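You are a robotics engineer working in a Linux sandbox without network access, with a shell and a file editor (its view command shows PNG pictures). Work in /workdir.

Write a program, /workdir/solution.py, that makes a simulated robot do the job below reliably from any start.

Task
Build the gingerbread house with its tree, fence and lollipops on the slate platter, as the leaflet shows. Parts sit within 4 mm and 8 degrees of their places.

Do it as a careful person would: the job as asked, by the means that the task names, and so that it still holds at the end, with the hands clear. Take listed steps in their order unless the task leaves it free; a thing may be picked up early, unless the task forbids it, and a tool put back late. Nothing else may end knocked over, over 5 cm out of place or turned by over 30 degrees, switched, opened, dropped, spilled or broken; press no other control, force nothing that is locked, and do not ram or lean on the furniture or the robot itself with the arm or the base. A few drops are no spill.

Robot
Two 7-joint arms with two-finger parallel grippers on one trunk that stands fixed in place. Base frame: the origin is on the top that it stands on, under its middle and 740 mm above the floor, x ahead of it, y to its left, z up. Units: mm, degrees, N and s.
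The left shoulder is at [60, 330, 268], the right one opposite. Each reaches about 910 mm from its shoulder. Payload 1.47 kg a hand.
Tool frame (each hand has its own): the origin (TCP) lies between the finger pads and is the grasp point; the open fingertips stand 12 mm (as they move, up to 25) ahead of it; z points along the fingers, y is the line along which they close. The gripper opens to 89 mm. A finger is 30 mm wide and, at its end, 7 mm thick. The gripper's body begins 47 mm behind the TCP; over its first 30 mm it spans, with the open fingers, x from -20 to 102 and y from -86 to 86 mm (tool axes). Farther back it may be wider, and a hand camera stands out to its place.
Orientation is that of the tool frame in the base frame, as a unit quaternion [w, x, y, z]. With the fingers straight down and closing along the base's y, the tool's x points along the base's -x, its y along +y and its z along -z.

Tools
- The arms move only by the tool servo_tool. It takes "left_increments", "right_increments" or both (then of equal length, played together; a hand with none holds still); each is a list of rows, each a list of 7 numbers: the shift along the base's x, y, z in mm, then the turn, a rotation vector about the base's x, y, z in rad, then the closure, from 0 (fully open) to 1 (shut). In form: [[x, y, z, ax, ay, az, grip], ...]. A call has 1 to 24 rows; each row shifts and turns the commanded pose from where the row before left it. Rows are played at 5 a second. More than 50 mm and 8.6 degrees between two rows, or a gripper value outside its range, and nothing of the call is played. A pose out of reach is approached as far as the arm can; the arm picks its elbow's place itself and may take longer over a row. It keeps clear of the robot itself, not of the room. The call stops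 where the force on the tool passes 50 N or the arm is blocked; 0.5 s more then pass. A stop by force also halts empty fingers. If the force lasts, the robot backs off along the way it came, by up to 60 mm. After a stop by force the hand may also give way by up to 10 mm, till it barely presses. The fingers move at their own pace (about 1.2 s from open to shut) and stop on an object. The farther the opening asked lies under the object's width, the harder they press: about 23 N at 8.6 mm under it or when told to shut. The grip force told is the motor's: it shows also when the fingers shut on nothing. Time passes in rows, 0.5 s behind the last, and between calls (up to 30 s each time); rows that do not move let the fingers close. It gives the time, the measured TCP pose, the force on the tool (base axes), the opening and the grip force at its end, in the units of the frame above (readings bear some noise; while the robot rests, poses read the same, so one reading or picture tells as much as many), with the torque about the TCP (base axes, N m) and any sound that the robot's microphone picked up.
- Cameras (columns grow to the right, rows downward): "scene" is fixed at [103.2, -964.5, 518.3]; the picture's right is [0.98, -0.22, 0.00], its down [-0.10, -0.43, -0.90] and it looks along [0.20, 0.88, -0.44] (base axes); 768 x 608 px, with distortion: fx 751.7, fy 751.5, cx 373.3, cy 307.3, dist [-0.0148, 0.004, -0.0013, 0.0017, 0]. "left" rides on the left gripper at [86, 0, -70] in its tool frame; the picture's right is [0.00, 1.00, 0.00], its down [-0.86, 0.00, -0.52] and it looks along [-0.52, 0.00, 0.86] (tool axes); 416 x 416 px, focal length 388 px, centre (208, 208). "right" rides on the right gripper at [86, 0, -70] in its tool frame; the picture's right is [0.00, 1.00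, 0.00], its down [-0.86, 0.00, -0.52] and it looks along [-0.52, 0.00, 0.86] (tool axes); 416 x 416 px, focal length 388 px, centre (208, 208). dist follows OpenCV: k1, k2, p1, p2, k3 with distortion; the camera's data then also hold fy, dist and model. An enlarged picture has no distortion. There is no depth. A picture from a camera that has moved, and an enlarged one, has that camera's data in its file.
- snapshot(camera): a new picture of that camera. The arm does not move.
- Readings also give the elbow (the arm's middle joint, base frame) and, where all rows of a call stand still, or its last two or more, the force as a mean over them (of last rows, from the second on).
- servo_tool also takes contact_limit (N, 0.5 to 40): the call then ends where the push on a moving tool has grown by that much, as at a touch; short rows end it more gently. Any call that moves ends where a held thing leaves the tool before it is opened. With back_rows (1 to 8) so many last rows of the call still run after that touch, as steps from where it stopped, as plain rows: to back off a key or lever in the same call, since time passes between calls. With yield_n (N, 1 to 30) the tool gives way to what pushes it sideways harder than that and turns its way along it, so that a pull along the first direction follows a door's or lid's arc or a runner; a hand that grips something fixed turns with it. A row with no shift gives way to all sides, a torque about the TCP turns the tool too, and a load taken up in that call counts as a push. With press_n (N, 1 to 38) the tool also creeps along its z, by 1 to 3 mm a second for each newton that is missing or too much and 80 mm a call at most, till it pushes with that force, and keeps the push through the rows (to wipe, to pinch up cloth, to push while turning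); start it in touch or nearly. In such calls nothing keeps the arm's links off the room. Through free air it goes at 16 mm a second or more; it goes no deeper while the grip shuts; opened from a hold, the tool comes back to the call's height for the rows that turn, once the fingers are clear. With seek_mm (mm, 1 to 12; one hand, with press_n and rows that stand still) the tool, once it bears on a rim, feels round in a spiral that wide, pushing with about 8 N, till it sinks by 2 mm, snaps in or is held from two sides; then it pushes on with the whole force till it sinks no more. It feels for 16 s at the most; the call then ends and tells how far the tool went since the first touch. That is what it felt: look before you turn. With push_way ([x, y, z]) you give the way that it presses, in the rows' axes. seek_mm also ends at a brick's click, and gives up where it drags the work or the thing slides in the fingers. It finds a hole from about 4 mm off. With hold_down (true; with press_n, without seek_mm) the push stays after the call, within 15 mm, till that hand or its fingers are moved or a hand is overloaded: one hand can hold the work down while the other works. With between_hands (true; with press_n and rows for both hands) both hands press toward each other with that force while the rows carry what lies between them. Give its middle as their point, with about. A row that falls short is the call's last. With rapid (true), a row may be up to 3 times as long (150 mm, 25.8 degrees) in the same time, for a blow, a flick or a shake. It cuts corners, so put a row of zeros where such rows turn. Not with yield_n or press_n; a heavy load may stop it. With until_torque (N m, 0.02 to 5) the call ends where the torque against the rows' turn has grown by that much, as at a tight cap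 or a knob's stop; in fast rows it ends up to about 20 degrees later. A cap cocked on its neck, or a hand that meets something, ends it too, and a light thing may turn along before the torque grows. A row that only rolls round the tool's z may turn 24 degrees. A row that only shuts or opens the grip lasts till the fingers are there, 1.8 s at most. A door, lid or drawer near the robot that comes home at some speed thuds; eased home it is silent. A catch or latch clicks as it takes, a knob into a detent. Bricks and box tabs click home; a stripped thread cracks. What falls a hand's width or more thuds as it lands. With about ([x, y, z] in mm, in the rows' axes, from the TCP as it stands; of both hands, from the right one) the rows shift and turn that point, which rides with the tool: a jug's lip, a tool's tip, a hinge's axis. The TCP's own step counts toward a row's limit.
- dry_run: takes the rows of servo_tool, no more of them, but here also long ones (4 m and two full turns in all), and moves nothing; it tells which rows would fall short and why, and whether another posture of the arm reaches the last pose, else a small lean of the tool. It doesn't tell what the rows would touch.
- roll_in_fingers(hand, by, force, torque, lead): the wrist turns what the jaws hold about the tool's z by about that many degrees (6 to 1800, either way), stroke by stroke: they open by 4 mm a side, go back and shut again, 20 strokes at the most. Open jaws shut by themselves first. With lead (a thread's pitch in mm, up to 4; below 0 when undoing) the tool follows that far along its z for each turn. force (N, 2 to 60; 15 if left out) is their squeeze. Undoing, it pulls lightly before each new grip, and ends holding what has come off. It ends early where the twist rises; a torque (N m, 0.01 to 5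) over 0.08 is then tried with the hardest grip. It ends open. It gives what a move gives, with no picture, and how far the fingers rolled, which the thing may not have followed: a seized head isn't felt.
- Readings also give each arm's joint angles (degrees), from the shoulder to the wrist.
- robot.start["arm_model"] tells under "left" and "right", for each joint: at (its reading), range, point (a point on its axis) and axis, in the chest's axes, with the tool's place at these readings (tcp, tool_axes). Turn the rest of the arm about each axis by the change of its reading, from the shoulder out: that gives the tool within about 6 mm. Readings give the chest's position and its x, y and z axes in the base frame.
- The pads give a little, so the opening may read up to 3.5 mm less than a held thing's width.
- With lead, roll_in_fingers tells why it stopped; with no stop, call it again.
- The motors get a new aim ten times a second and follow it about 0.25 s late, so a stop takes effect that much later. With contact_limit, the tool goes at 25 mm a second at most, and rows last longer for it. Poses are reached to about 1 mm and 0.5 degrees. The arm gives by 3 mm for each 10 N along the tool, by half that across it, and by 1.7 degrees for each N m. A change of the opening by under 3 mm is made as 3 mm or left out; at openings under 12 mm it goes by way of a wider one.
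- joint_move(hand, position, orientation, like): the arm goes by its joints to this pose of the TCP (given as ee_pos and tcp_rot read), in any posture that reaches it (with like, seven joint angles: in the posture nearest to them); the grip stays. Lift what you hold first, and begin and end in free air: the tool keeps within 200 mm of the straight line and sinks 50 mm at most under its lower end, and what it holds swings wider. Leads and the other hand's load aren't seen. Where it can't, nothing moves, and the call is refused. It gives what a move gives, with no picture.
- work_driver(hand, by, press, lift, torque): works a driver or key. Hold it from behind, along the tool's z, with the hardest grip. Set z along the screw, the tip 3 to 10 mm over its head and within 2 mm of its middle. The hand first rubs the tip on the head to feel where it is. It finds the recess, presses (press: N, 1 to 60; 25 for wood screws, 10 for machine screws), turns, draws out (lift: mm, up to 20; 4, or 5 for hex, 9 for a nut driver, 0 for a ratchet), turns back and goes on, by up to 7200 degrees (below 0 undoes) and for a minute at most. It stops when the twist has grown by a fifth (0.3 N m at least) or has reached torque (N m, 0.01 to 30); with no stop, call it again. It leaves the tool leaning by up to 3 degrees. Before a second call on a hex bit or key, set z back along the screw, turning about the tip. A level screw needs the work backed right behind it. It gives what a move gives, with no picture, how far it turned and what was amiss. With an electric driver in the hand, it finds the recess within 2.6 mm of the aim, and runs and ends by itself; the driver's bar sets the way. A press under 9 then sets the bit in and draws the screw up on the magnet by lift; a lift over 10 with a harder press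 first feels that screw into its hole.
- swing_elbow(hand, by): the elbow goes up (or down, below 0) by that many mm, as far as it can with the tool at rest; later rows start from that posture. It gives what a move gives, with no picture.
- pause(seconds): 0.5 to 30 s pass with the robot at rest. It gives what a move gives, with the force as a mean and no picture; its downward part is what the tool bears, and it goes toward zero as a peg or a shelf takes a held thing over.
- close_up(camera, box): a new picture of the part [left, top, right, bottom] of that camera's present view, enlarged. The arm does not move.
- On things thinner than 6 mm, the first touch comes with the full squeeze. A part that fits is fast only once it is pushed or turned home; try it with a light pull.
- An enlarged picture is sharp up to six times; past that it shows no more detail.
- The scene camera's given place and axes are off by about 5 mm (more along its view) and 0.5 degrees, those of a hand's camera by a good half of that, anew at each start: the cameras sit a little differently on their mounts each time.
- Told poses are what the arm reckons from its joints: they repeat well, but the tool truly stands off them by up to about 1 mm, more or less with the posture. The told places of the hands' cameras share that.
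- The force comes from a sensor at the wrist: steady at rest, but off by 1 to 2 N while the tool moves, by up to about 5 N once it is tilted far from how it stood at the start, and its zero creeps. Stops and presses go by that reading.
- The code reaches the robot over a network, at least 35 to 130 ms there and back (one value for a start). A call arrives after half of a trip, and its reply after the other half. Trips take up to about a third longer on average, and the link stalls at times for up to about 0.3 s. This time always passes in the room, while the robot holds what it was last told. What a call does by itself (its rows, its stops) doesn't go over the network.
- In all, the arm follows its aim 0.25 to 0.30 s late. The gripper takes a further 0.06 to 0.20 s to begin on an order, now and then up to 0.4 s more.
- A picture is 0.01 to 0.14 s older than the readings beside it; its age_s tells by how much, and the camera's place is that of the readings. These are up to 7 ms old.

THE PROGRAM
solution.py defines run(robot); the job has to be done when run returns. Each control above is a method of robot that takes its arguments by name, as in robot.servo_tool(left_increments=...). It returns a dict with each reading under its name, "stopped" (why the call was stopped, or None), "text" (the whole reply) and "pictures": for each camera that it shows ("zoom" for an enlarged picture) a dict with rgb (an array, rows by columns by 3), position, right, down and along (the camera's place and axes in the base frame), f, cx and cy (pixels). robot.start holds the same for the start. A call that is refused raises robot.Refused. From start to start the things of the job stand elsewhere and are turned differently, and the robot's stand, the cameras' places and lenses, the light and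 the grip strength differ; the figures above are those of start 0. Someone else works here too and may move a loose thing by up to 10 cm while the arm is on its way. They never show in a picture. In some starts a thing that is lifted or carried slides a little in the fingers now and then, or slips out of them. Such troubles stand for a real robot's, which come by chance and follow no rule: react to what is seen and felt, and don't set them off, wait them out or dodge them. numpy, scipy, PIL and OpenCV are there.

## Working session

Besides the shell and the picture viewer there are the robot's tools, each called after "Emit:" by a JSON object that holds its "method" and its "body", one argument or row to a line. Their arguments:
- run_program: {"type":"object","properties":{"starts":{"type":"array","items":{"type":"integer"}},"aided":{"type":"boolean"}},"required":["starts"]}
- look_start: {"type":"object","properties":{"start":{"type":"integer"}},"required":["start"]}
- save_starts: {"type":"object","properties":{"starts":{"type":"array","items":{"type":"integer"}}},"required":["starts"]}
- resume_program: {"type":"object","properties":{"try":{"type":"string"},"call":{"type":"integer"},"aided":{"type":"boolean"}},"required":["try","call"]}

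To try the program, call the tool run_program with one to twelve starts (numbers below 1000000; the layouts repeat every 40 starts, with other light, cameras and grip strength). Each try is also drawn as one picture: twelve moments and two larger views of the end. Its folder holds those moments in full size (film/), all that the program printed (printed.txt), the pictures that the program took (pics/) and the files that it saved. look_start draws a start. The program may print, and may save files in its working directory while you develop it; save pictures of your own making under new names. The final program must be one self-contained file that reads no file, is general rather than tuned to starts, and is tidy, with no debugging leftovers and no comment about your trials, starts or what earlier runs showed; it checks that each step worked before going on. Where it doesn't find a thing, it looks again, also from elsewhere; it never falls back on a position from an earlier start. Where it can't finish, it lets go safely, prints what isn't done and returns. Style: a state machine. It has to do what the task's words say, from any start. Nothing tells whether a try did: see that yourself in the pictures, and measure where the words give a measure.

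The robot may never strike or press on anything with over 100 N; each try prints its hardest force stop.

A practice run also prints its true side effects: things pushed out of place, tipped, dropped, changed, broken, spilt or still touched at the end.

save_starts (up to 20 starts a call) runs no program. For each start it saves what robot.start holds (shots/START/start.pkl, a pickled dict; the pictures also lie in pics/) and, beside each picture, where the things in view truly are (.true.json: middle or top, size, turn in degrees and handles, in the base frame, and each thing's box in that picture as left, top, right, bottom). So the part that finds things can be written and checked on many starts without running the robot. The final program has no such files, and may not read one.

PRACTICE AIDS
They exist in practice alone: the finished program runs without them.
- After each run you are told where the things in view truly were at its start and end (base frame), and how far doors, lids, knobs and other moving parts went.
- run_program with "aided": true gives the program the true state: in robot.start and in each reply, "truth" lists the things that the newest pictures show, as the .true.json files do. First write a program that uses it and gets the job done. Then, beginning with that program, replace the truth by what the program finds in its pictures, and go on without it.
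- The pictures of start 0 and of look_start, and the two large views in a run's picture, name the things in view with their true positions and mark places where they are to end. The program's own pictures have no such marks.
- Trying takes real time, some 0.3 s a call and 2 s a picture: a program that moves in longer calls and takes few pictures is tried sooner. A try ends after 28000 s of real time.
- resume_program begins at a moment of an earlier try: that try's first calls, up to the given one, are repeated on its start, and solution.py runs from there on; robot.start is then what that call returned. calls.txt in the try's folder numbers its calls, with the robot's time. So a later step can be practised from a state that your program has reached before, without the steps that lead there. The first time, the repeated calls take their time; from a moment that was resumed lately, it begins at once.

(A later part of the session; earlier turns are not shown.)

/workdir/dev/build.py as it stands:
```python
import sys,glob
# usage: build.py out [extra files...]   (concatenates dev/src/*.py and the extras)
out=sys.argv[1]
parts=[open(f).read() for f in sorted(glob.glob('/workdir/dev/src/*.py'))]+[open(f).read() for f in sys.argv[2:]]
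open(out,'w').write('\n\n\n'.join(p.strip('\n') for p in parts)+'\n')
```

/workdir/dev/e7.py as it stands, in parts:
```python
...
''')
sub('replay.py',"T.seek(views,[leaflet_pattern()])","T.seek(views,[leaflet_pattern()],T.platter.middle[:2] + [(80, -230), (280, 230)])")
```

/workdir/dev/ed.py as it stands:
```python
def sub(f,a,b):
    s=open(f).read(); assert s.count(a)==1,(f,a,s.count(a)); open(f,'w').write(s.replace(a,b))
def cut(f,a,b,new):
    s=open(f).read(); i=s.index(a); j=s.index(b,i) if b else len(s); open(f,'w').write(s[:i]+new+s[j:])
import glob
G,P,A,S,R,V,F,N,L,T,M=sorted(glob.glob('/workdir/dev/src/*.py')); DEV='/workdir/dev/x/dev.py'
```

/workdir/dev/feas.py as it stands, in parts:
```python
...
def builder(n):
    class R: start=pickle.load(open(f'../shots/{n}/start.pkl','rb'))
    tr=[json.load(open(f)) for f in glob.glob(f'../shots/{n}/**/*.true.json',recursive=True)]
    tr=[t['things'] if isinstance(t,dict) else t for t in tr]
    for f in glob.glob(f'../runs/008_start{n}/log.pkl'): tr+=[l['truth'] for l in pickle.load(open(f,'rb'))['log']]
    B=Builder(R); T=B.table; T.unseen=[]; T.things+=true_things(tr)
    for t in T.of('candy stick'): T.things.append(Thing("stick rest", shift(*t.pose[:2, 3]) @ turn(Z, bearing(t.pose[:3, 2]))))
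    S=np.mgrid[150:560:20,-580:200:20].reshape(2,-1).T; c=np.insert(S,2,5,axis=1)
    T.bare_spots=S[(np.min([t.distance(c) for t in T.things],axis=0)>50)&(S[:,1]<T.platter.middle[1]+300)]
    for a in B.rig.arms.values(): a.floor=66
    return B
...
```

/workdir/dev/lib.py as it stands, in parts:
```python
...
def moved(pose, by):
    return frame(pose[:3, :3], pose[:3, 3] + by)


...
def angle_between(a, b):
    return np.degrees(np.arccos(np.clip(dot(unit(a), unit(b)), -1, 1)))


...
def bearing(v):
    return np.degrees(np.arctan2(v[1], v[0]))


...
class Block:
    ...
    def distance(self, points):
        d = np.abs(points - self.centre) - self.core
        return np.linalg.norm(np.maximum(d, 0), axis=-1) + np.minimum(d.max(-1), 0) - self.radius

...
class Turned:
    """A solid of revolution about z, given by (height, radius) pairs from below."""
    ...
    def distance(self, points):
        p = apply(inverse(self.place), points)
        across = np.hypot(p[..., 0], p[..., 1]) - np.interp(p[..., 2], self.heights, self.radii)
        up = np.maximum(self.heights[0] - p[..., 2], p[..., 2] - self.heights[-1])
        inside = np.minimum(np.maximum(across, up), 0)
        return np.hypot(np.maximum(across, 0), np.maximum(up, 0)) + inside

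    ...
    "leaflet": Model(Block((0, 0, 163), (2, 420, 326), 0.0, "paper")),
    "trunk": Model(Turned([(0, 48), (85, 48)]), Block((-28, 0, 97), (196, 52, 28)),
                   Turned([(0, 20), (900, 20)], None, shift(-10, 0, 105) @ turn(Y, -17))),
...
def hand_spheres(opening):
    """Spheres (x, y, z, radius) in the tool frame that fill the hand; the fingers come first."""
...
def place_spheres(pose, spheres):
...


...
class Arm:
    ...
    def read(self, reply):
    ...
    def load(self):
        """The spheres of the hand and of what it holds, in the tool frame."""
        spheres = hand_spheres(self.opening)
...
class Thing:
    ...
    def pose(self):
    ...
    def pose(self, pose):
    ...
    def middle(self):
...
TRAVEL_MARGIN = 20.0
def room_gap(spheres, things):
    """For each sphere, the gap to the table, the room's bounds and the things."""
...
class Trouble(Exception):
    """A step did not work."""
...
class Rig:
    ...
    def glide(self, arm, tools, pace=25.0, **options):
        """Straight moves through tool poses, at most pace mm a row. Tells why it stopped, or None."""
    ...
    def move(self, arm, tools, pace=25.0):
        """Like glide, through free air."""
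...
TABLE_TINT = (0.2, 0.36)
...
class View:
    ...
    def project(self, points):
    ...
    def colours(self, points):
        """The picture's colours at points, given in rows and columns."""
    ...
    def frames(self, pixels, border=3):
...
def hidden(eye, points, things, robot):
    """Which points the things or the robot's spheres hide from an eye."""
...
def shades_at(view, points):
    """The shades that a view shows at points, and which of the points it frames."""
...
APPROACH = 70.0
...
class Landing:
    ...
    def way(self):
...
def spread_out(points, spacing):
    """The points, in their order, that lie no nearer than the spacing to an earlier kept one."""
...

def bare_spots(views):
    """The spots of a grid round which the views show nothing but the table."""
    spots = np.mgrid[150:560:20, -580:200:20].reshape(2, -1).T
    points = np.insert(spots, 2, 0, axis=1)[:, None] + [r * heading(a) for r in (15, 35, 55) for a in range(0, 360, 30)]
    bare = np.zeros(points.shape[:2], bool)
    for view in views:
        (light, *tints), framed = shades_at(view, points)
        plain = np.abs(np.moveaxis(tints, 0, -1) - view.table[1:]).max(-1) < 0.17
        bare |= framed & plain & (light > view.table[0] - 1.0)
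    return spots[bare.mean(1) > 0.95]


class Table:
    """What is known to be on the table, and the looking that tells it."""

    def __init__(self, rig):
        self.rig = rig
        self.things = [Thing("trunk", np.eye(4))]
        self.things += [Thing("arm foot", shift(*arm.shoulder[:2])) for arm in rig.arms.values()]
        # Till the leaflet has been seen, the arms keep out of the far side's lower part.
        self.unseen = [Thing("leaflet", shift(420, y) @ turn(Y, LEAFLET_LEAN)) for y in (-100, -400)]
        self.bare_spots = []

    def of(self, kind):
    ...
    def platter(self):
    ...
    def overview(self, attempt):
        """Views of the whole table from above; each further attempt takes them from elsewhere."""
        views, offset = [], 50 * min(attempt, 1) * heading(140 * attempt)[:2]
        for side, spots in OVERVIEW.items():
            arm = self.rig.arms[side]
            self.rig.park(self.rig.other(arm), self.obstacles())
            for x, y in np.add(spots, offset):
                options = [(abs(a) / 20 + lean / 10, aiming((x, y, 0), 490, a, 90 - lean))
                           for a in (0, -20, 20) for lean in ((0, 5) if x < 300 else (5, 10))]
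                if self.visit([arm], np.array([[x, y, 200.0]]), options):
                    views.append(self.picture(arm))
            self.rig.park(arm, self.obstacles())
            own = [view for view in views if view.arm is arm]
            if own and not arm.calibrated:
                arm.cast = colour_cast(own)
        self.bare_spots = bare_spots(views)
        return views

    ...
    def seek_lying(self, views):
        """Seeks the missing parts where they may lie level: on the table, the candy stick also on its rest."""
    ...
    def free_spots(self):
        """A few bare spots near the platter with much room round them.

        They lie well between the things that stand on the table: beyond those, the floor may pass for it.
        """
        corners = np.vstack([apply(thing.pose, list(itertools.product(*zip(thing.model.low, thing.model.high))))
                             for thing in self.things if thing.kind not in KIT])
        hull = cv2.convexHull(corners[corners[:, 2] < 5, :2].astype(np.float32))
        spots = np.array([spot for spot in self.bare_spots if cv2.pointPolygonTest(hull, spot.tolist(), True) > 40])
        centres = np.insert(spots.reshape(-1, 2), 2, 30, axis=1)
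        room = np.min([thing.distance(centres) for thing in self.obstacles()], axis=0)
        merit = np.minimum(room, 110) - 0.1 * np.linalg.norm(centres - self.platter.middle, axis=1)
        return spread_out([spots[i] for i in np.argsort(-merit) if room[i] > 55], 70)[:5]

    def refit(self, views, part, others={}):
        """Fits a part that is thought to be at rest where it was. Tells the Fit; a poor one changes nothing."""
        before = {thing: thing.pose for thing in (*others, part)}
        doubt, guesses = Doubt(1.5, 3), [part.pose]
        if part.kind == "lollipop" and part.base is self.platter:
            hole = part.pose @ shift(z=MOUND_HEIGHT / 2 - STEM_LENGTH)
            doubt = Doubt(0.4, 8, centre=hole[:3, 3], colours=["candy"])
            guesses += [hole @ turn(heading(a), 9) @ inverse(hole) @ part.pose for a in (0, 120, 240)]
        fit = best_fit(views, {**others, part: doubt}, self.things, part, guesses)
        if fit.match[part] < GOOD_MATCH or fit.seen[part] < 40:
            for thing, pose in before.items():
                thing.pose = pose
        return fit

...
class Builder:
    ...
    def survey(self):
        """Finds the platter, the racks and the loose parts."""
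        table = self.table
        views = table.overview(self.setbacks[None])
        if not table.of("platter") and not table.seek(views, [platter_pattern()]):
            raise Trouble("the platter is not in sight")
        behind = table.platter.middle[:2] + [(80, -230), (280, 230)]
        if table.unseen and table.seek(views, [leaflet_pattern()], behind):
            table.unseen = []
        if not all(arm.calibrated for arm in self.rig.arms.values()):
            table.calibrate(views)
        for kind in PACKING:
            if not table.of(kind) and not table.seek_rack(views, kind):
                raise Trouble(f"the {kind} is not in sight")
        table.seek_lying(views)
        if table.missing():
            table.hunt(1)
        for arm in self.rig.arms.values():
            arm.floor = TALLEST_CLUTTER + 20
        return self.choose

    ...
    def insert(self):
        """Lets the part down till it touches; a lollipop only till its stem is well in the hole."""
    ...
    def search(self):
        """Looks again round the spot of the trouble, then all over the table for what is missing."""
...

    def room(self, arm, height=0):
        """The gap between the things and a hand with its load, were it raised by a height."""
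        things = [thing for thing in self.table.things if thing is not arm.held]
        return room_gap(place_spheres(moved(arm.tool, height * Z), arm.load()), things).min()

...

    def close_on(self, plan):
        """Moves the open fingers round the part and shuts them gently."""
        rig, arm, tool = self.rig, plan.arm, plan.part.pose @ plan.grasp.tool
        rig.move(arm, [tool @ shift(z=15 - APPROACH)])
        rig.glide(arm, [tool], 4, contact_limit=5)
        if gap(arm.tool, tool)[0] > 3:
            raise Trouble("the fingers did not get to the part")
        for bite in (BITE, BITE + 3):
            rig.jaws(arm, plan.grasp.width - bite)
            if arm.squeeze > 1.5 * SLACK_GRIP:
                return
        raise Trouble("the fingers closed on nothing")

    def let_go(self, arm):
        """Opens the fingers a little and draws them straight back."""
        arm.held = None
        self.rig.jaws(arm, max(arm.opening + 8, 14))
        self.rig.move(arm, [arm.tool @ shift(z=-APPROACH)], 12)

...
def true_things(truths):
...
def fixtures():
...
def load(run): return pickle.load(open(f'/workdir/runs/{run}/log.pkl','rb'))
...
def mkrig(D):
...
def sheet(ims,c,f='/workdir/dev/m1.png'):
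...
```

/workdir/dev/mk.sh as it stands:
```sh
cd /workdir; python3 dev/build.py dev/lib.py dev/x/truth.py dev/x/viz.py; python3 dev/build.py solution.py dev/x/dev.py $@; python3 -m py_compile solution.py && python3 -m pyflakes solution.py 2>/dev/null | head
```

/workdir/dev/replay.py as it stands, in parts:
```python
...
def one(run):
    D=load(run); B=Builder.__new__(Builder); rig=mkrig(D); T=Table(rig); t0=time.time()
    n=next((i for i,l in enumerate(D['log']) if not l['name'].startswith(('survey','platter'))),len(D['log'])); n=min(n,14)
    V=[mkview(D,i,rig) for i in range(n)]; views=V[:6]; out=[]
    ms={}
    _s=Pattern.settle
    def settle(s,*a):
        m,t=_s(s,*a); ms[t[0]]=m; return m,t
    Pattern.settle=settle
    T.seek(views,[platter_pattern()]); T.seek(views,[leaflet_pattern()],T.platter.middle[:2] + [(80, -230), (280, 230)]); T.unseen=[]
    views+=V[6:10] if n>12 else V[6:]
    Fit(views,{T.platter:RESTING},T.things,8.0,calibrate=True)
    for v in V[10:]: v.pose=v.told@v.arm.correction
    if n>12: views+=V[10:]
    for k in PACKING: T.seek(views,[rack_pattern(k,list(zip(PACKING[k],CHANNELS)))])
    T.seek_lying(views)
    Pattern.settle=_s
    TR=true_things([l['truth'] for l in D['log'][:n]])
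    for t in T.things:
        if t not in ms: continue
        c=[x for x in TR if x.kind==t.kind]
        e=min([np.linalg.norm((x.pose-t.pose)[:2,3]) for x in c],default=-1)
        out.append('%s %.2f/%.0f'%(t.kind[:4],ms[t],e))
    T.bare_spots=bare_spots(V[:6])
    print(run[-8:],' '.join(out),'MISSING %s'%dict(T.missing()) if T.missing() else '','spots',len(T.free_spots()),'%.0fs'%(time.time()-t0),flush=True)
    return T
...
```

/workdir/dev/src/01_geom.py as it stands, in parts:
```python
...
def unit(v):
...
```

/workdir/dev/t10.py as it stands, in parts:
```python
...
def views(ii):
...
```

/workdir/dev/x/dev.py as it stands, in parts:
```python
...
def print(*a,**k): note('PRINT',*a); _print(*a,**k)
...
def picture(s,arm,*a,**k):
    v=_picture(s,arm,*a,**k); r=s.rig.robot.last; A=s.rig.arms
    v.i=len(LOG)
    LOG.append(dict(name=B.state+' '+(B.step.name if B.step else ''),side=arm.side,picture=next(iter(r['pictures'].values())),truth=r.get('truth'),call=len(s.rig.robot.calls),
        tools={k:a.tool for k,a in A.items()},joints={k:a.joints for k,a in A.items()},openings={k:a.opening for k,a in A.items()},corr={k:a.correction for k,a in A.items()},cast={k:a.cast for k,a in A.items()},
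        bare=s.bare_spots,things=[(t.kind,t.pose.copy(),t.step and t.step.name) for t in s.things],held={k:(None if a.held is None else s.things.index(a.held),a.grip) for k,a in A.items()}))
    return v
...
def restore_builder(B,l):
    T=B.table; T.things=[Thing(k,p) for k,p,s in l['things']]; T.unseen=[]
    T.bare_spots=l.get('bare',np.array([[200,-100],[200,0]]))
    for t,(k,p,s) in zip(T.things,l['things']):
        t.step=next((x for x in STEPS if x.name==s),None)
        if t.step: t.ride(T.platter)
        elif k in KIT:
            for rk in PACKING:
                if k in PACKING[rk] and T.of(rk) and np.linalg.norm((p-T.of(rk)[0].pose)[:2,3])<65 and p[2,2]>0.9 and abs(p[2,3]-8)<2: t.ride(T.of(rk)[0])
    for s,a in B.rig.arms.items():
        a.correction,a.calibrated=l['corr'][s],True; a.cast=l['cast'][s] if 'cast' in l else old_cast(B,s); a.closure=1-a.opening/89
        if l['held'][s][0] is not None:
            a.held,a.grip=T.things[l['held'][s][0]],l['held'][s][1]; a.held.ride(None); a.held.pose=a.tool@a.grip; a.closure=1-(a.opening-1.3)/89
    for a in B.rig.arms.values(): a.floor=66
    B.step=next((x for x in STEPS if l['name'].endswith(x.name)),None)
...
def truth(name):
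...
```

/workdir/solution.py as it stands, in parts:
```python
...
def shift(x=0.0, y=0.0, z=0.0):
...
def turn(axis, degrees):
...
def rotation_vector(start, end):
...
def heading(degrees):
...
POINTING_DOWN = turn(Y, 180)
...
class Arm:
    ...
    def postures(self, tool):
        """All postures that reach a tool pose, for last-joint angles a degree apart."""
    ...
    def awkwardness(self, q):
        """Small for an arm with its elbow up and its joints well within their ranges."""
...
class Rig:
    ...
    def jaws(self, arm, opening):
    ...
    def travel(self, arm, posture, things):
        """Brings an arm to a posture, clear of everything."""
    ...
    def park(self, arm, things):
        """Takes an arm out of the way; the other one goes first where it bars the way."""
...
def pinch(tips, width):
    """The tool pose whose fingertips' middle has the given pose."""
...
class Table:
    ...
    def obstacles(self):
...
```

```bash
cd /workdir/dev; cat x/exp6.py; cat > t28.py <<'E'
from lib import *
import json
# where things lie relative to the trunk, over the known layouts
tr=fixtures()[0]
for n in range(30):
    T=true_things([json.load(open(f'../shots/{n}/pics/000_{c}.true.json'))['things'] for c in('scene','left','right')]+[l['truth'] for f in glob.glob(f'../runs/008_start{n}/log.pkl') for l in pickle.load(open(f,'rb'))['log'][:6]])
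    for t in T:
        if t.kind in('roof','lollipop','candy stick'):
            c=np.array(t.truth['centre'])
            if np.hypot(*c[:2])<135: print(n,t.kind,c,t.truth['yaw'],'r %.0f'%np.hypot(*c[:2]))
D=load('032_start29'); r=D['calls'][759][2]; rig=mkrig(D); a=rig.arms['right']; a.read(r)
h=place_spheres(a.tool,hand_spheres(a.opening))
for s in tr.model.solids:
    d=s.distance(h[:,:3])-h[:,3]; print(d[:34].min(),d[34:].min(),np.argmin(d))
print(r['text'])
E
python3 t28.py
```

```text
np.set_printoptions(precision=1,suppress=True,linewidth=200)
def run(robot):
    rig=Rig(robot); table=Table(rig); things=table.obstacles()
    for a in rig.arms.values(): rig.park(a,things)
    A=rig.arms['left']; Bm=rig.arms['right']
    def go(arm,tool):
        qs=arm.postures(tool); rig.travel(arm,qs[np.argmin(arm.awkwardness(qs))],things)
    ta=shift(330,-60,230)@turn(X,-45)@POINTING_DOWN
    for yawA,opA in ((0,56),(90,56)):
      rig.park(Bm,things); rig.jaws(A,opA); go(A,ta@turn(Z,yawA))
      for yawB in (0,-90):
       for off in (0,25,50):
        tb=shift(330,-60,230)@turn(X,45)@POINTING_DOWN
        tb=moved(tb,off*ta[:3,2])@turn(Z,yawB)
        try: rig.jaws(Bm,18); go(Bm,tb@shift(z=-150))
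        except Exception as e: print('X',yawA,yawB,off,e); continue
        d=unit(Bm.tool[:3,2]); rows=[[*(d*35),0,0,0,Bm.closure]]*2+[[*(d*4),0,0,0,Bm.closure]]*22
        r=robot.dry_run(right_increments=[[float(x) for x in w] for w in rows])
        sa=place_spheres(A.tool,hand_spheres(A.opening)); out=[]
        for k in (2,7,12,17,22,24):
            sb=place_spheres(moved(Bm.tool,d*(70+4*(k-2))),hand_spheres(18))
            out.append('%d:%.0f/%.0f'%(k,sphere_gap(sa[:34],sb[:34]),sphere_gap(sa,sb)))
        print(yawA,yawB,off,*out,'|',r['text'][:210].replace('\n',' '))
0 roof [109.  56.  11.] -175.0 r 123
1 roof [116.   3.  11.] 12.0 r 116
6 roof [113.  11.  11.] 29.0 r 114
9 lollipop [100. -85.   6.] 119.0 r 131
20 lollipop [ 94. -24.   6.] 123.0 r 97
26 lollipop [75. -4.  6.] 136.0 r 75
29 lollipop [65. -5.  6.] 22.0 r 65
7.782948253991094 26.81035498894849 0
17.96040892999748 14.029414358647593 39
78.4576608156435 68.68733797717694 54
time: 1290.7
left_ee_pos: [360.1, 380.1, 399.6]
left_tcp_rot: [0.002, 0.996, -0.086, 0.0]
left_contact_force: [-0.2, 0.0, 0.2]
left_ft_torque: [0.0, -0.05, 0.0]
left_width: 14.1
left_finger_force: 0.2
left_joint angles: [-7.7, -31.4, -1.3, 117.4, -0.5, 94.0, -18.7]
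left_elbow: [-47.0, 317.2, 544.7]
right_ee_pos: [82.2, 15.5, 43.9]
right_tcp_rot: [0.068, 0.934, 0.252, -0.245]
right_contact_force: [-0.5, -0.4, -0.6]
right_ft_torque: [0.06, -0.04, -0.03]
right_width: 28.9
right_finger_force: 0.0
right_joint angles: [70.5, 12.4, 4.6, 135.9, 23.5, 55.9, 27.5]
right_elbow: [94.1, -221.1, 543.1]
right hand out of reach, approached as far as the arm can: row 11 (row 11: the arm would meet the robot's body; short by 4.0 mm and 0.0 degrees)
right joints allow a turn about the tool's z of: [40.0, 0.0]
chest position: [0.0, 0.1, 268.1]
chest axes: [[1.0, 0.0, 0.0], [0.0, 1.0, 0.0], [0.0, 0.0, 1.0]]
```

```bash
cd /workdir/dev; cat > x/exp12.py <<'E'
import re
def experiment(B):
    rig,table=B.rig,B.table; things=table.obstacles(); robot=rig.robot
    for a in rig.arms.values(): rig.park(a,things)
    arm=rig.arms['right']; rng=np.random.default_rng(0); out=[]
    tool=shift(200,-40,160)@turn(Z,150)@POINTING_DOWN
    qs=arm.postures(tool); rig.travel(arm,qs[np.argmin(arm.awkwardness(qs))],things)
    for opening in (29,):
        rig.jaws(arm,opening)
        for k in range(260):
            az=rng.uniform(-80,50); lean=rng.uniform(0,55); 
            R=turn(Z,az+rng.uniform(-25,25))@turn(Y,lean)@turn(Z,rng.uniform(-80,80)+180)@POINTING_DOWN
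            tips=shift(*(130*heading(az)+Z*rng.uniform(3,12)))@R
            t0=pinch(tips,19); d=-heading(az)*4
            rows=[[*(t0-arm.tool)[:3,3],*rotation_vector(arm.tool,t0),arm.closure]]+[[*d,0,0,0,arm.closure]]*22
            try: r=robot.dry_run(right_increments=[[float(x) for x in w] for w in rows])
            except Exception as e: continue
            out.append((t0,d,arm.opening,r['text']))
    pickle.dump(out,open('dry.pkl','wb'))
    for o in out[:4]: print(o[3][:300])
E
sh mk.sh x/exp12.py; ls -la ../solution.py
```

```text
-rw-r--r-- 1 agent agent 118913 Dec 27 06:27 ../solution.pyTraceback (most recent call last):
  File "/workdir/dev/build.py", line 4, in <module>
    parts=[open(f).read() for f in sorted(glob.glob('/workdir/dev/src/*.py'))]+[open(f).read() for f in sys.argv[2:]]
                                                                                ~~~~^^^
FileNotFoundError: [Errno 2] No such file or directory: 'x/exp12.py'
```

Emit:
{"method": "run_program", "body": {
  "starts": [29]
}}

```text
start 29: the program ran to its end; ended at 773 s after 489 calls; force stops 0; side effects: none; picture: runs/034_start29/film.png
truly, at the start (base frame, mm): slate platter middle [341.0, -68.0, 12.0], turned -84.0 degrees; gingerbread side wall middle [279.0, 159.0, 36.0], turned -94.0 degrees; gingerbread side wall middle [317.0, 157.0, 36.0], turned -94.0 degrees; gingerbread door gable middle [355.0, 154.0, 52.0], turned -94.0 degrees; gingerbread back gable middle [393.0, 152.0, 52.0], turned -94.0 degrees; gingerbread roof panel middle [138.0, 166.0, 11.0], turned 50.0 degrees; gingerbread roof panel middle [177.0, -258.0, 11.0], turned -30.0 degrees; striped candy stick middle [186.0, -84.0, 12.0], turned 15.0 degrees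; forked tree biscuit middle [379.0, -296.0, 37.0], turned -91.0 degrees; pointed tree biscuit middle [417.0, -297.0, 45.0], turned -91.0 degrees; fence biscuit middle [341.0, -295.0, 26.0], turned -91.0 degrees; orange lollipop middle [461.0, -242.0, 6.0], turned 3.0 degrees; orange lollipop middle [65.0, -5.0, 6.0], turned 22.0 degrees; gingerbread leaflet middle [593.0, -50.0, 133.0], turned -91.0 degrees; garden biscuit holder middle [360.0, -296.0, 12.0], turned -91.0 degrees; wall biscuit holder middle [336.0, 156.0, 9.0], turned -94.0 degrees
truly, at the end (base frame, mm): slate platter middle [341.0, -68.0, 12.0], turned -84.0 degrees; gingerbread side wall middle [358.0, -58.0, 40.0], turned -175.0 degrees; gingerbread side wall middle [351.0, 14.0, 40.0], turned -175.0 degrees; gingerbread door gable middle [319.0, -25.0, 56.0], turned -84.0 degrees; gingerbread back gable middle [391.0, -19.0, 56.0], turned -85.0 degrees; gingerbread roof panel middle [352.0, 10.0, 90.0], turned -85.0 degrees; gingerbread roof panel middle [357.0, -54.0, 90.0], turned 95.0 degrees; striped candy stick middle [355.0, -22.0, 107.0], turned 95.0 degrees; forked tree biscuit middle [383.0, -142.0, 41.0], turned -85.0 degrees; pointed tree biscuit middle [383.0, -142.0, 49.0], turned 4.0 degrees; fence biscuit middle [297.0, -148.0, 30.0], turned -84.0 degrees; orange lollipop middle [268.0, 9.0, 38.0], turned 47.0 degrees; orange lollipop middle [62.0, -4.0, 6.0], turned -9.0 degrees; green biscuit cutter middle [330.0, 380.0, 16.0], turned 25.0 degrees; wooden lid middle [445.0, 440.0, 18.0], turned -90.0 degrees; orange biscuit cutter middle [245.0, 320.0, 16.0], turned -21.0 degrees
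right lollipop: the fingers did not get to the part
right lollipop: the right arm fell short: None
right lollipop: the right arm fell short: None
right lollipop: the right arm fell short: None
right lollipop: the right arm fell short: None
right lollipop: the right arm fell short: None
right lollipop: the right arm fell short: None
right lollipop: the right arm fell short: None
right lollipop: the right arm fell short: None
right lollipop: the right arm fell short: None
right lollipop: the right arm fell short: None
right lollipop: the right arm fell short: None
right lollipop: the right arm fell short: None
right lollipop: the right arm fell short: None
Not done: right lollipop.
```

```bash
cd /workdir; cat dev/mk.sh; sh dev/mk.sh dev/x/exp12.py && grep -c "def experiment" solution.py; awk '/== right lollipop/{f=1} f' runs/034_start29/notes.txt | grep -v "wall ra\|garden  m\| P m[0-9./]* \[[^]]*\] $" | cut -c1-200 | head -20; grep "TRUE\|REFUSED\|STOPPED" runs/034_start29/notes.txt
```

```text
cd /workdir; python3 dev/build.py dev/lib.py dev/x/truth.py dev/x/viz.py; python3 dev/build.py solution.py dev/x/dev.py $@; python3 -m py_compile solution.py && python3 -m pyflakes solution.py 2>/dev/null | head
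1
 434  668 == right lollipop right cost 4.7 width 19 RELAY
 440  685    fit#56 [113] lollipo m0.94/94 [-0.2 -0.2  0. ] [-0.1  0.1 -0.5] 
 442  689 pick open 28.9 squeeze 0.0 cpu 0
 442  689 PRINT right lollipop: the fingers did not get to the part
 462  732 search  cpu 14
 462  732 == right lollipop right cost 4.7 width 19 RELAY
 468  749    fit#60 [118] lollipo m0.55/35 [-1.   0.2 -0. ] [-0. -0. -0.] 
 471  755 pick open 18.2 squeeze 2.9 cpu 0
 472  756 PRINT right lollipop: the right arm fell short: None
 473  756 PRINT right lollipop: the right arm fell short: None
 474  757 PRINT right lollipop: the right arm fell short: None
 475  758 PRINT right lollipop: the right arm fell short: None
 476  759 PRINT right lollipop: the right arm fell short: None
 477  759 PRINT right lollipop: the right arm fell short: None
 478  760 PRINT right lollipop: the right arm fell short: None
 479  761 PRINT right lollipop: the right arm fell short: None
 480  762 PRINT right lollipop: the right arm fell short: None
 481  763 PRINT right lollipop: the right arm fell short: None
 482  763 PRINT right lollipop: the right arm fell short: None
 483  764 PRINT right lollipop: the right arm fell short: None
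 235  396 REFUSED joint_move it found no way there; nothing moved
 434  668 check  misfit 2.8 3.9 TRUE tilt [] cpu 0
```

Emit:
{"method": "run_program", "body": {
  "starts": [29]
}}

```text
start 29: the program ran to its end; ended at 28 s after 265 calls; force stops 0; side effects: none; picture: runs/035_start29/film.png
truly, at the start (base frame, mm): slate platter middle [341.0, -68.0, 12.0], turned -84.0 degrees; gingerbread side wall middle [279.0, 159.0, 36.0], turned -94.0 degrees; gingerbread side wall middle [317.0, 157.0, 36.0], turned -94.0 degrees; gingerbread door gable middle [355.0, 154.0, 52.0], turned -94.0 degrees; gingerbread back gable middle [393.0, 152.0, 52.0], turned -94.0 degrees; gingerbread roof panel middle [138.0, 166.0, 11.0], turned 50.0 degrees; gingerbread roof panel middle [177.0, -258.0, 11.0], turned -30.0 degrees; striped candy stick middle [186.0, -84.0, 12.0], turned 15.0 degrees; forked tree biscuit middle [379.0, -296.0, 37.0], turned -91.0 degrees; pointed tree biscuit middle [417.0, -297.0, 45.0], turned -91.0 degrees; fence biscuit middle [341.0, -295.0, 26.0], turned -91.0 degrees; orange lollipop middle [461.0, -242.0, 6.0], turned 3.0 degrees; orange lollipop middle [65.0, -5.0, 6.0], turned 22.0 degrees; gingerbread leaflet middle [593.0, -50.0, 133.0], turned -91.0 degrees; garden biscuit holder middle [360.0, -296.0, 12.0], turned -91.0 degrees; wall biscuit holder middle [336.0, 156.0, 9.0], turned -94.0 degrees
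truly, at the end (base frame, mm): slate platter middle [341.0, -68.0, 12.0], turned -84.0 degrees; gingerbread side wall middle [279.0, 159.0, 36.0], turned -94.0 degrees; gingerbread side wall middle [317.0, 157.0, 36.0], turned -94.0 degrees; gingerbread door gable middle [355.0, 154.0, 52.0], turned -94.0 degrees; gingerbread back gable middle [393.0, 152.0, 52.0], turned -94.0 degrees; gingerbread roof panel middle [138.0, 166.0, 11.0], turned 50.0 degrees; gingerbread roof panel middle [177.0, -258.0, 11.0], turned -30.0 degrees; striped candy stick middle [186.0, -84.0, 12.0], turned 15.0 degrees; forked tree biscuit middle [379.0, -296.0, 37.0], turned -91.0 degrees; pointed tree biscuit middle [417.0, -297.0, 45.0], turned -91.0 degrees; fence biscuit middle [341.0, -295.0, 26.0], turned -91.0 degrees; orange lollipop middle [461.0, -242.0, 6.0], turned 3.0 degrees; orange lollipop middle [65.0, -5.0, 6.0], turned 22.0 degrees; stick rest middle [186.0, -84.0, 6.0], turned -75.0 degrees; wall biscuit holder middle [336.0, 156.0, 9.0], turned -94.0 degrees; garden biscuit holder middle [360.0, -296.0, 12.0], turned -91.0 degrees
right hand would fall short: row 15, 16, 17, 18, 19, 20, 21, 22, 23 (row 15: the arm would meet the robot's body; short by 6.0 mm and 0.0 degrees; no clear posture reaches the last pose from here)
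right hand would fall short: row 19, 20, 21, 22, 23 (row 19: the arm would meet the robot's body; short by 6.0 mm and 0.0 degrees; no clear posture reaches the last pose from here)
right hand would fall short: row 14, 15, 16, 17, 18, 19, 20, 21, 22, 23 (row 14: the arm would meet the robot's body; short by 4.0 mm and 0.0 degrees; no clear posture reaches the last pose from here)
right hand would fall short: row 1, 2, 3, 4, 5, 6, 7, 8, 9, 10, 11, 12, 13, 14, 15, 16, 17, 18, 19, 20, 21, 22, 23 (row 1: the arm would meet the robot's body; short by 33.0 mm and 12.0 degrees; no clear posture reaches the last pose from here)
```

```bash
cd /workdir/dev; cat > t29.py <<'E'
from lib import *
import re
O=pickle.load(open('../runs/035_start29/dry.pkl','rb')); tr=fixtures()[0]; rows=[]
for t0,d,op,text in O:
    m=re.search(r'\(row (\d+): the arm would meet the robot.s body; short by ([\d.]+) mm and ([\d.]+)',text)
    if not m or int(m[1])<3: continue
    k=int(m[1])-1
    def gaps(k):
        h=place_spheres(moved(t0,d*k),hand_spheres(op)); D=np.array([s.distance(h[:,:3])-h[:,3] for s in tr.model.solids])
        return D
    D=gaps(k-0.5); tips=[i for i in range(34) if i%17<8]; up=[i for i in range(34) if i%17>=8]
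    rows.append([D[0,tips].min(),D[0,up].min(),D[0,34:].min(),D[1,:34].min(),D[1,34:].min(),D[2].min(),np.argmin(D[1]),angle_between(t0[:3,2],-Z),bearing(-d),float(m[2])])
rows=np.array(rows); print(len(rows),len(O)); np.set_printoptions(precision=0)
print('base:tips upper body | bar: fing body | pole  idx lean az short')
print(rows[np.argsort(rows[:,:2].min(1))][::3])
E
python3 t29.py
```

```text
201 260
base:tips upper body | bar: fing body | pole  idx lean az short
[[ -7.   3.  23.  38.  20.  80.  54.  47.  19.   5.]
 [ -6.   1.  16.  33.   6.  58.  39.  34. -13.   7.]
 [ -5.   5.  26.  45.  30.  87.  54.  52. -31.   5.]
 [ -4.   6.  28.  41.  33.  87.  39.  53. -56.   6.]
 [ -4.   6.  26.  37.  24.  88.  54.  49. -27.   4.]
 [ -3.   7.  28.  37.  29.  91.  47.  53.  -2.   5.]
 [ -3.   6.  23.  31.  15.  81.  43.  45.  21.   6.]
 [ -2.   1.   8.  33. -10.  32.  50.  16.  11.   5.]
 [ -2.   2.  10.  25. -10.  46.  39.  22. -21.   7.]
 [ -2.   6.  20.  31.  21.  62.  54.  33.  39.   6.]
 [ -1.   6.  20.  28.   5.  50.  47.  30.  35.   6.]
 [ -1.   0.   4.  28. -16.  33.  46.  15.  49.   7.]
 [ -1.   3.  10.  28. -15.  37.  47.  18.  -6.   6.]
 [ -1.   2.  11.  30.  -9.  58.  46.  26.  22.   4.]
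 [ -1.   5.  16.  28.  -3.  37.  50.  22. -37.   5.]
 [ -1.   3.  12.  29.  -8.  54.  39.  25.  12.   5.]
 [ -0.   5.  16.  29.  -0.  50.  39.  27.   2.   4.]
 [ -0.   7.  24.  30.  13.  79.  43.  43.  -2.   6.]
 [ -0.   4.  12.  34.   6.  43.  54.  21. -40.   6.]
 [ -0.  10.  29.  33.  25.  84.  47.  46.   3.   4.]
 [ -0.   1.  -0.  31. -18.   3.  50.   4. -29.   6.]
 [  0.   3.   9.  25. -19.  18.  39.  11.  -5.   6.]
 [  0.   3.   7.  25. -22.  13.  50.  11.  11.   6.]
 [  0.   5.  13.  26. -10.  44.  39.  21.   9.   4.]
 [  0.   5.  12.  30.  -1.  34.  50.  17.  33.   5.]
 [  4.   1. -14.  32. -13.  25.  39.   5.  26.   7.]
 [  1.   3.   8.  28. -11.  16.  50.  10.  31.   6.]
 [  1.   4.  10.  27. -14.  42.  47.  18.  24.   5.]
 [  1.   5.  14.  22.  -7.  57.  47.  26. -16.   5.]
 [  1.   6.  20.  29.   7.  72.  38.  36. -36.   4.]
 [  1.   8.  23.  28.  13.  69.  39.  34. -26.   4.]
 [  2.   1.  -1.  29. -19.  24.  50.   5. -14.   7.]
 [  1.   3.   4.  30. -19.  45.  38.  17. -47.   4.]
 [  2.   2.   2.  31.   1.  35.  50.  10. -38.   5.]
 [  2.  12.  32.  48.  43.  86.  54.  51. -43.   4.]
 [  4.   2.  -5.  29. -23.  25.  47.  16.  31.   6.]
 [  2.   8.  25.  31.   4.  71.  46.  49.   2.   5.]
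 [  2.   7.  22.  28.  -4.  61.  38.  45. -26.   7.]
 [  2.   3.   2.  37.   1.  30.  54.   8.  40.   5.]
 [  2.   3.   4.  30. -14.  14.  50.   6. -30.   5.]
 [  2.   5.   8.  31. -12.  13.  39.  11. -27.   3.]
 [  2.   5.  10.  25.   1.  48.  47.  22. -22.   3.]
 [  2.   5.   9.  25.   2.  46.  39.  22.  27.   5.]
 [  2.   7.  21.  25.   2.  61.  35.  39.  13.   6.]
 [  4.   2.  -3.  26. -30.  33.  39.   7.  -4.   4.]
 [  3.   9.  20.  25.   2.  52.  47.  28. -13.   4.]
 [  3.   5.   1.  31. -27.   1.  50.   5.  14.   5.]
 [  3.   9.  23.  23.   3.  69.  43.  39.  15.   7.]
 [  3.  11.  31.  37.  36.  79.  42.  55. -35.   7.]
 [  3.   5.   0.  27. -26.  -5.  47.   2.  38.   5.]
 [  3.   7.  13.  23.  -6.  52.  46.  27.  -7.   4.]
 [  7.   4. -12.  29. -35.  25.  47.   0.  26.   4.]
 [  5.   4.  -2.  25. -24.  34.  46.  12.  36.   4.]
 [  4.  11.  27.  37.  32.  70.  35.  44.  41.   4.]
 [  4.   9.  19.  23.  -0.  64.  46.  29.  15.   3.]
 [  5.   6.   2.  34. -12.   2.  47.   4.  46.   3.]
 [  7.   5.  -3.  23. -26.  23.  46.  15.   3.   6.]
 [  5.  10.  24.  24.   5.  73.  35.  38. -35.   5.]
 [  8.   5.  -6.  40.  -3.  27.  54.   3. -48.   5.]
 [  6.  10.  22.  26.  -8.  57.  46.  42.  28.   4.]
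 [  6.   6.  -1.  29. -22.  38.  38.  18. -15.   3.]
 [  6.  14.  32.  27.  12.  82.  43.  52.  -7.   4.]
 [  6.   8.   6.  26.  -4.  39.  38.  29.  27.   5.]
 [  7.   9.  10.  26. -16.  47.  46.  32.  23.   4.]
 [ 11.   7. -15.  34. -33.  30.  39.   1.  -6.   4.]
 [ 15.  11.  -9.  31. -16.  25.  38.   9. -38.   6.]
 [ 19.  15.  -5.  31.  -1.  24.  38.   8.  44.   4.]]
```

```bash
cd /workdir/dev; cat > e9.py <<'E'
from ed import *
sub(P,'Turned([(0, 48), (85, 48)])','Turned([(0, 57), (85, 57)])')
cut(M,'    def room(self','    def close_on','''    def room(self, arm, offset=(0, 0, 0)):
        """The gap between the things and a hand with its load, were it shifted."""
        things = [thing for thing in self.table.things if thing is not arm.held]
        return room_gap(place_spheres(moved(arm.tool, offset), arm.load()), things).min()

    def lift(self, arm):
        """Raises a held part till it is clear of everything; aslant where something is in the way."""
        options = []
        for slant in (0, 1, 10):
            path = np.arange(0, 130, 10)[:, None] * unit(Z - slant * arm.tool[:3, 2])
            rooms = np.array([self.room(arm, offset) for offset in path])
            end = np.argmax(np.minimum(rooms, TRAVEL_MARGIN))
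            options.append((rooms[:end + 1].min() + 0.1 * min(rooms[end], TRAVEL_MARGIN) - min(slant, 1.5) * 2, path[end]))
        offset = max(options, key=lambda option: option[0])[1]
        if offset.any() and self.rig.glide(arm, [moved(arm.tool, offset)], 12):
            raise Trouble("the part is caught")

''')
sub(M,'''        self.rig.move(arm, [arm.tool @ shift(z=-APPROACH)], 12)''','''        if self.rig.glide(arm, [arm.tool @ shift(z=-APPROACH)], 12):
            raise Trouble("the hand is caught")''')
E
python3 e9.py; sh mk.sh; grep -n "def moved" -A4 src/01_geom.py; cat feas4.py; (OMP_NUM_THREADS=1 python3 feas.py 29 0 8 2 > r1.txt 2>&1 &) ; OMP_NUM_THREADS=1 python3 feas.py 26 20 1 6 > r2.txt 2>&1; sleep 20; cat r1.txt r2.txt
```

```text
53:def moved(pose, by):
54-    return frame(pose[:3, :3], pose[:3, 3] + by)
55-
56-
57-def rotation_vector(start, end):
from feas import *
for n,pos in eval(sys.argv[1]):
  B=builder(n); st=upto(B,'right lollipop'); th=[t for t in B.table.of('lollipop') if not t.step][0]; out=[];t0=time.time()
  for a in (0,60,120,180,240,300):
    th.pose=shift(*pos)@turn(Z,a)@lying('lollipop')
    if min(t.distance(apply(th.pose,th.model.spheres()[:,:3])).min() for t in B.table.things if t is not th)<1: out.append('x'); continue
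    p=B.plan_step(); out.append('NONE' if p is None else '%s%s%.1f'%('' if p.landing.ghost.base else 'R',p.arm.side[0],p.cost))
  print(n,pos,*out,'%.0fs'%(time.time()-t0),flush=True)
29  l0.4 l1.8 l0.3 l0.3 r2.1 l3.5 l0.1 r1.1 r0.7 l0.2 r2.0 Rr7.2 14s
0   l0.5 l1.9 l0.3 l0.3 r1.7 l3.3 l0.0 r1.3 r1.2 r0.6 r1.7 l2.2 7s
8   l0.5 l1.8 l0.3 l0.3 r0.5 l0.7 l0.0 r1.0 r0.7 l0.2 l2.5 r2.6 4s
2   l0.5 l1.8 l0.3 l0.3 r1.8 r4.0 l0.1 l1.0 r0.7 l0.3 l2.8 Rr6.5 24s
26  l0.4 l1.8 l0.3 l0.3 r1.3 l1.8 l0.0 r1.0 r0.7 l0.2 r2.0 r2.6 5s
20  l0.4 r1.8 l0.3 l0.3 r0.5 l1.7 l0.0 r1.1 r0.8 r0.6 r1.6 Rl2.5 26s
1   l0.4 l1.8 l0.3 l0.3 r2.1 l5.5 l0.0 r1.1 r1.2 r0.6 r1.9 r2.2 6s
6   l0.4 l1.9 l0.3 l0.3 r2.2 l2.7 l0.0 r1.0 r0.7 r0.6 r1.8 Rr2.0 23s
```

```bash
cd /workdir/dev; cat > e10.py <<'E'
from ed import *
cut(T,'def bare_spots(views):','class Table:','''def clutter(views, things):
    """The points of a grid on the table at which no view shows its bare top or a known thing."""
    grid = np.mgrid[90:620:10, -640:260:10]
    points = np.insert(grid.reshape(2, -1).T, 2, 0, axis=1)
    explained = np.min([thing.distance(points) for thing in things], axis=0) < 20
    for view in views:
        (light, *tints), framed = shades_at(view, points)
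        explained |= framed & (np.abs(np.transpose(tints) - TABLE_TINT).max(1) < 0.17) & (light > view.table[0] - 1.5)
    return points[cv2.erode((~explained).reshape(grid.shape[1:]).astype(np.uint8), np.ones((2, 2))).ravel() > 0]


''')
sub(T,'        self.bare_spots = []\n','        self.clutter = None\n')
sub(T,'        self.bare_spots = bare_spots(views)\n','')
cut(T,'        spots = np.array([spot for spot in self.bare_spots','    def refit(','''        spots = np.array([(*spot, 15) for spot in itertools.product(range(150, 560, 15), range(-580, 200, 15))
                          if cv2.pointPolygonTest(hull, spot, True) > 40])
        room = np.min([thing.distance(spots) for thing in self.obstacles()]
                      + [np.linalg.norm(spots - point, axis=1) - 15 for point in self.clutter], axis=0)
        merit = np.minimum(room, 110) - 0.1 * np.linalg.norm(spots - self.platter.middle, axis=1)
        return spread_out([spots[i, :2] for i in np.argsort(-merit) if room[i] > 45], 70)[:5]

''')
sub(M,'''        table.seek_lying(views)
''','''        table.seek_lying(views)
        table.clutter = clutter(views, table.things)
''')
sub(DEV,"bare=s.bare_spots,","clutter=s.clutter,")
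sub(DEV,"T.bare_spots=l.get('bare',np.array([[200,-100],[200,0]]))","T.clutter=l.get('clutter',np.zeros((0,3)))")
sub('replay.py',"T.bare_spots=bare_spots(V[:6])","T.clutter=clutter(views,T.things); T.views=V")
sub('feas.py',"""    S=np.mgrid[150:560:20,-580:200:20].reshape(2,-1).T; c=np.insert(S,2,5,axis=1)
    T.bare_spots=S[(np.min([t.distance(c) for t in T.things],axis=0)>50)&(S[:,1]<T.platter.middle[1]+300)]
""","""    T.clutter=np.array([(x,T.platter.middle[1]+340,0) for x in range(200,500,20)])
""")
E
python3 e10.py; sh mk.sh; cat > t30.py <<'E'
from replay import *
ims=[]
for run in sys.argv[1:]:
    T=one(run); T.things=[t for t in T.things if t.kind not in('roof','candy stick')]
    g=np.insert(np.mgrid[700:0:-2,400:-720:-2].transpose(1,2,0),2,0,axis=2).astype(float); im=np.zeros((*g.shape[:2],3))
    for v in T.views[:6]:
        px=v.project(g); ok=v.frames(px)&(px[...,1]<330)&~im.any(-1); im[ok]=v.colours(g)[ok]
    im=np.ascontiguousarray(im[...,::-1].astype(np.uint8)); f=lambda p:(int((400-p[1])/2),int((700-p[0])/2))
    for p in T.clutter: cv2.circle(im,f(p),1,(255,0,255),-1)
    for p in T.free_spots(): cv2.circle(im,f(p),20,(0,255,0),1)
    ims.append(im)
sheet(ims,2)
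E
python3 t30.py 032_start{2,16,22,29} 008_start{8,26} | cut -c1-9,130-
```

```text
2_start2 
_start16 
_start22 
_start29 s
8_start8 
_start26 
```

View /workdir/dev/m1.png

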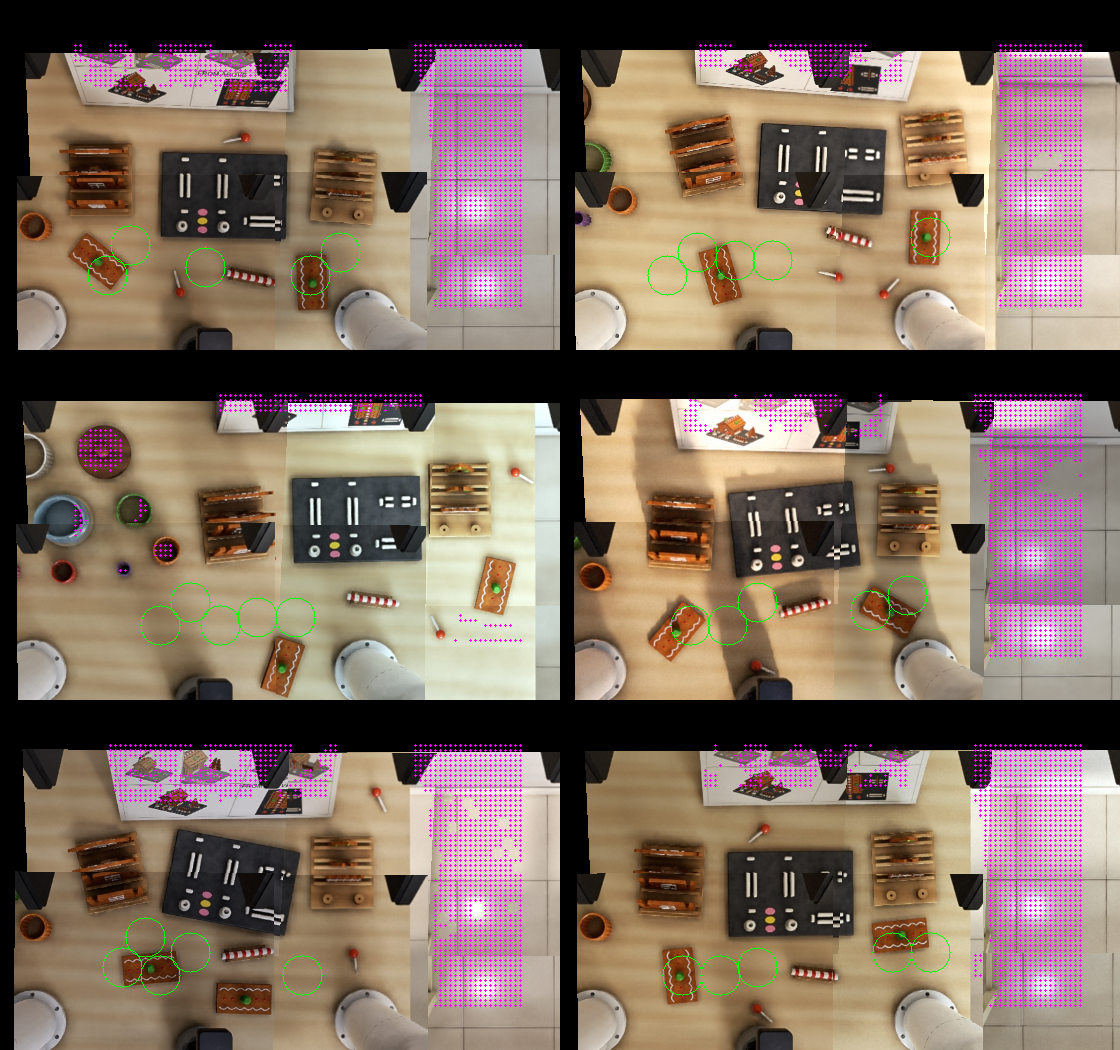

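```bash
cd /workdir/dev; cat > e11.py <<'E'
from ed import *
cut(T,'def clutter(views, things):','class Table:','''def clutter(views, things):
    """The points of a grid on the table where most views show neither its bare top nor a known thing."""
    grid = np.mgrid[90:620:8, -640:260:8]
    points = np.insert(grid.reshape(2, -1).T, 2, 0, axis=1)
    votes = 100 * (np.min([thing.distance(points) for thing in things], axis=0) < 20)
    for view in views:
        (light, *tints), framed = shades_at(view, points)
        plain = (np.abs(np.transpose(tints) - TABLE_TINT).max(1) < 0.17) & (light > view.table[0] - 1.5)
        votes += framed * ~hidden(view.pose[:3, 3], points, things + view.fingers, view.robot) * (2 * plain - 1)
    return points[cv2.erode((votes <= 0).reshape(grid.shape[1:]).astype(np.uint8), np.ones((2, 2))).ravel() > 0]


''')
E
python3 e11.py; sh mk.sh;  python3 t30.py 032_start{22,29} 008_start{12,14} | cut -c1-9,120-
```

```text
_start22 pots 5 41s
_start29 spots 4 43s
_start12 pots 5 29s
_start14 pots 5 31s
```

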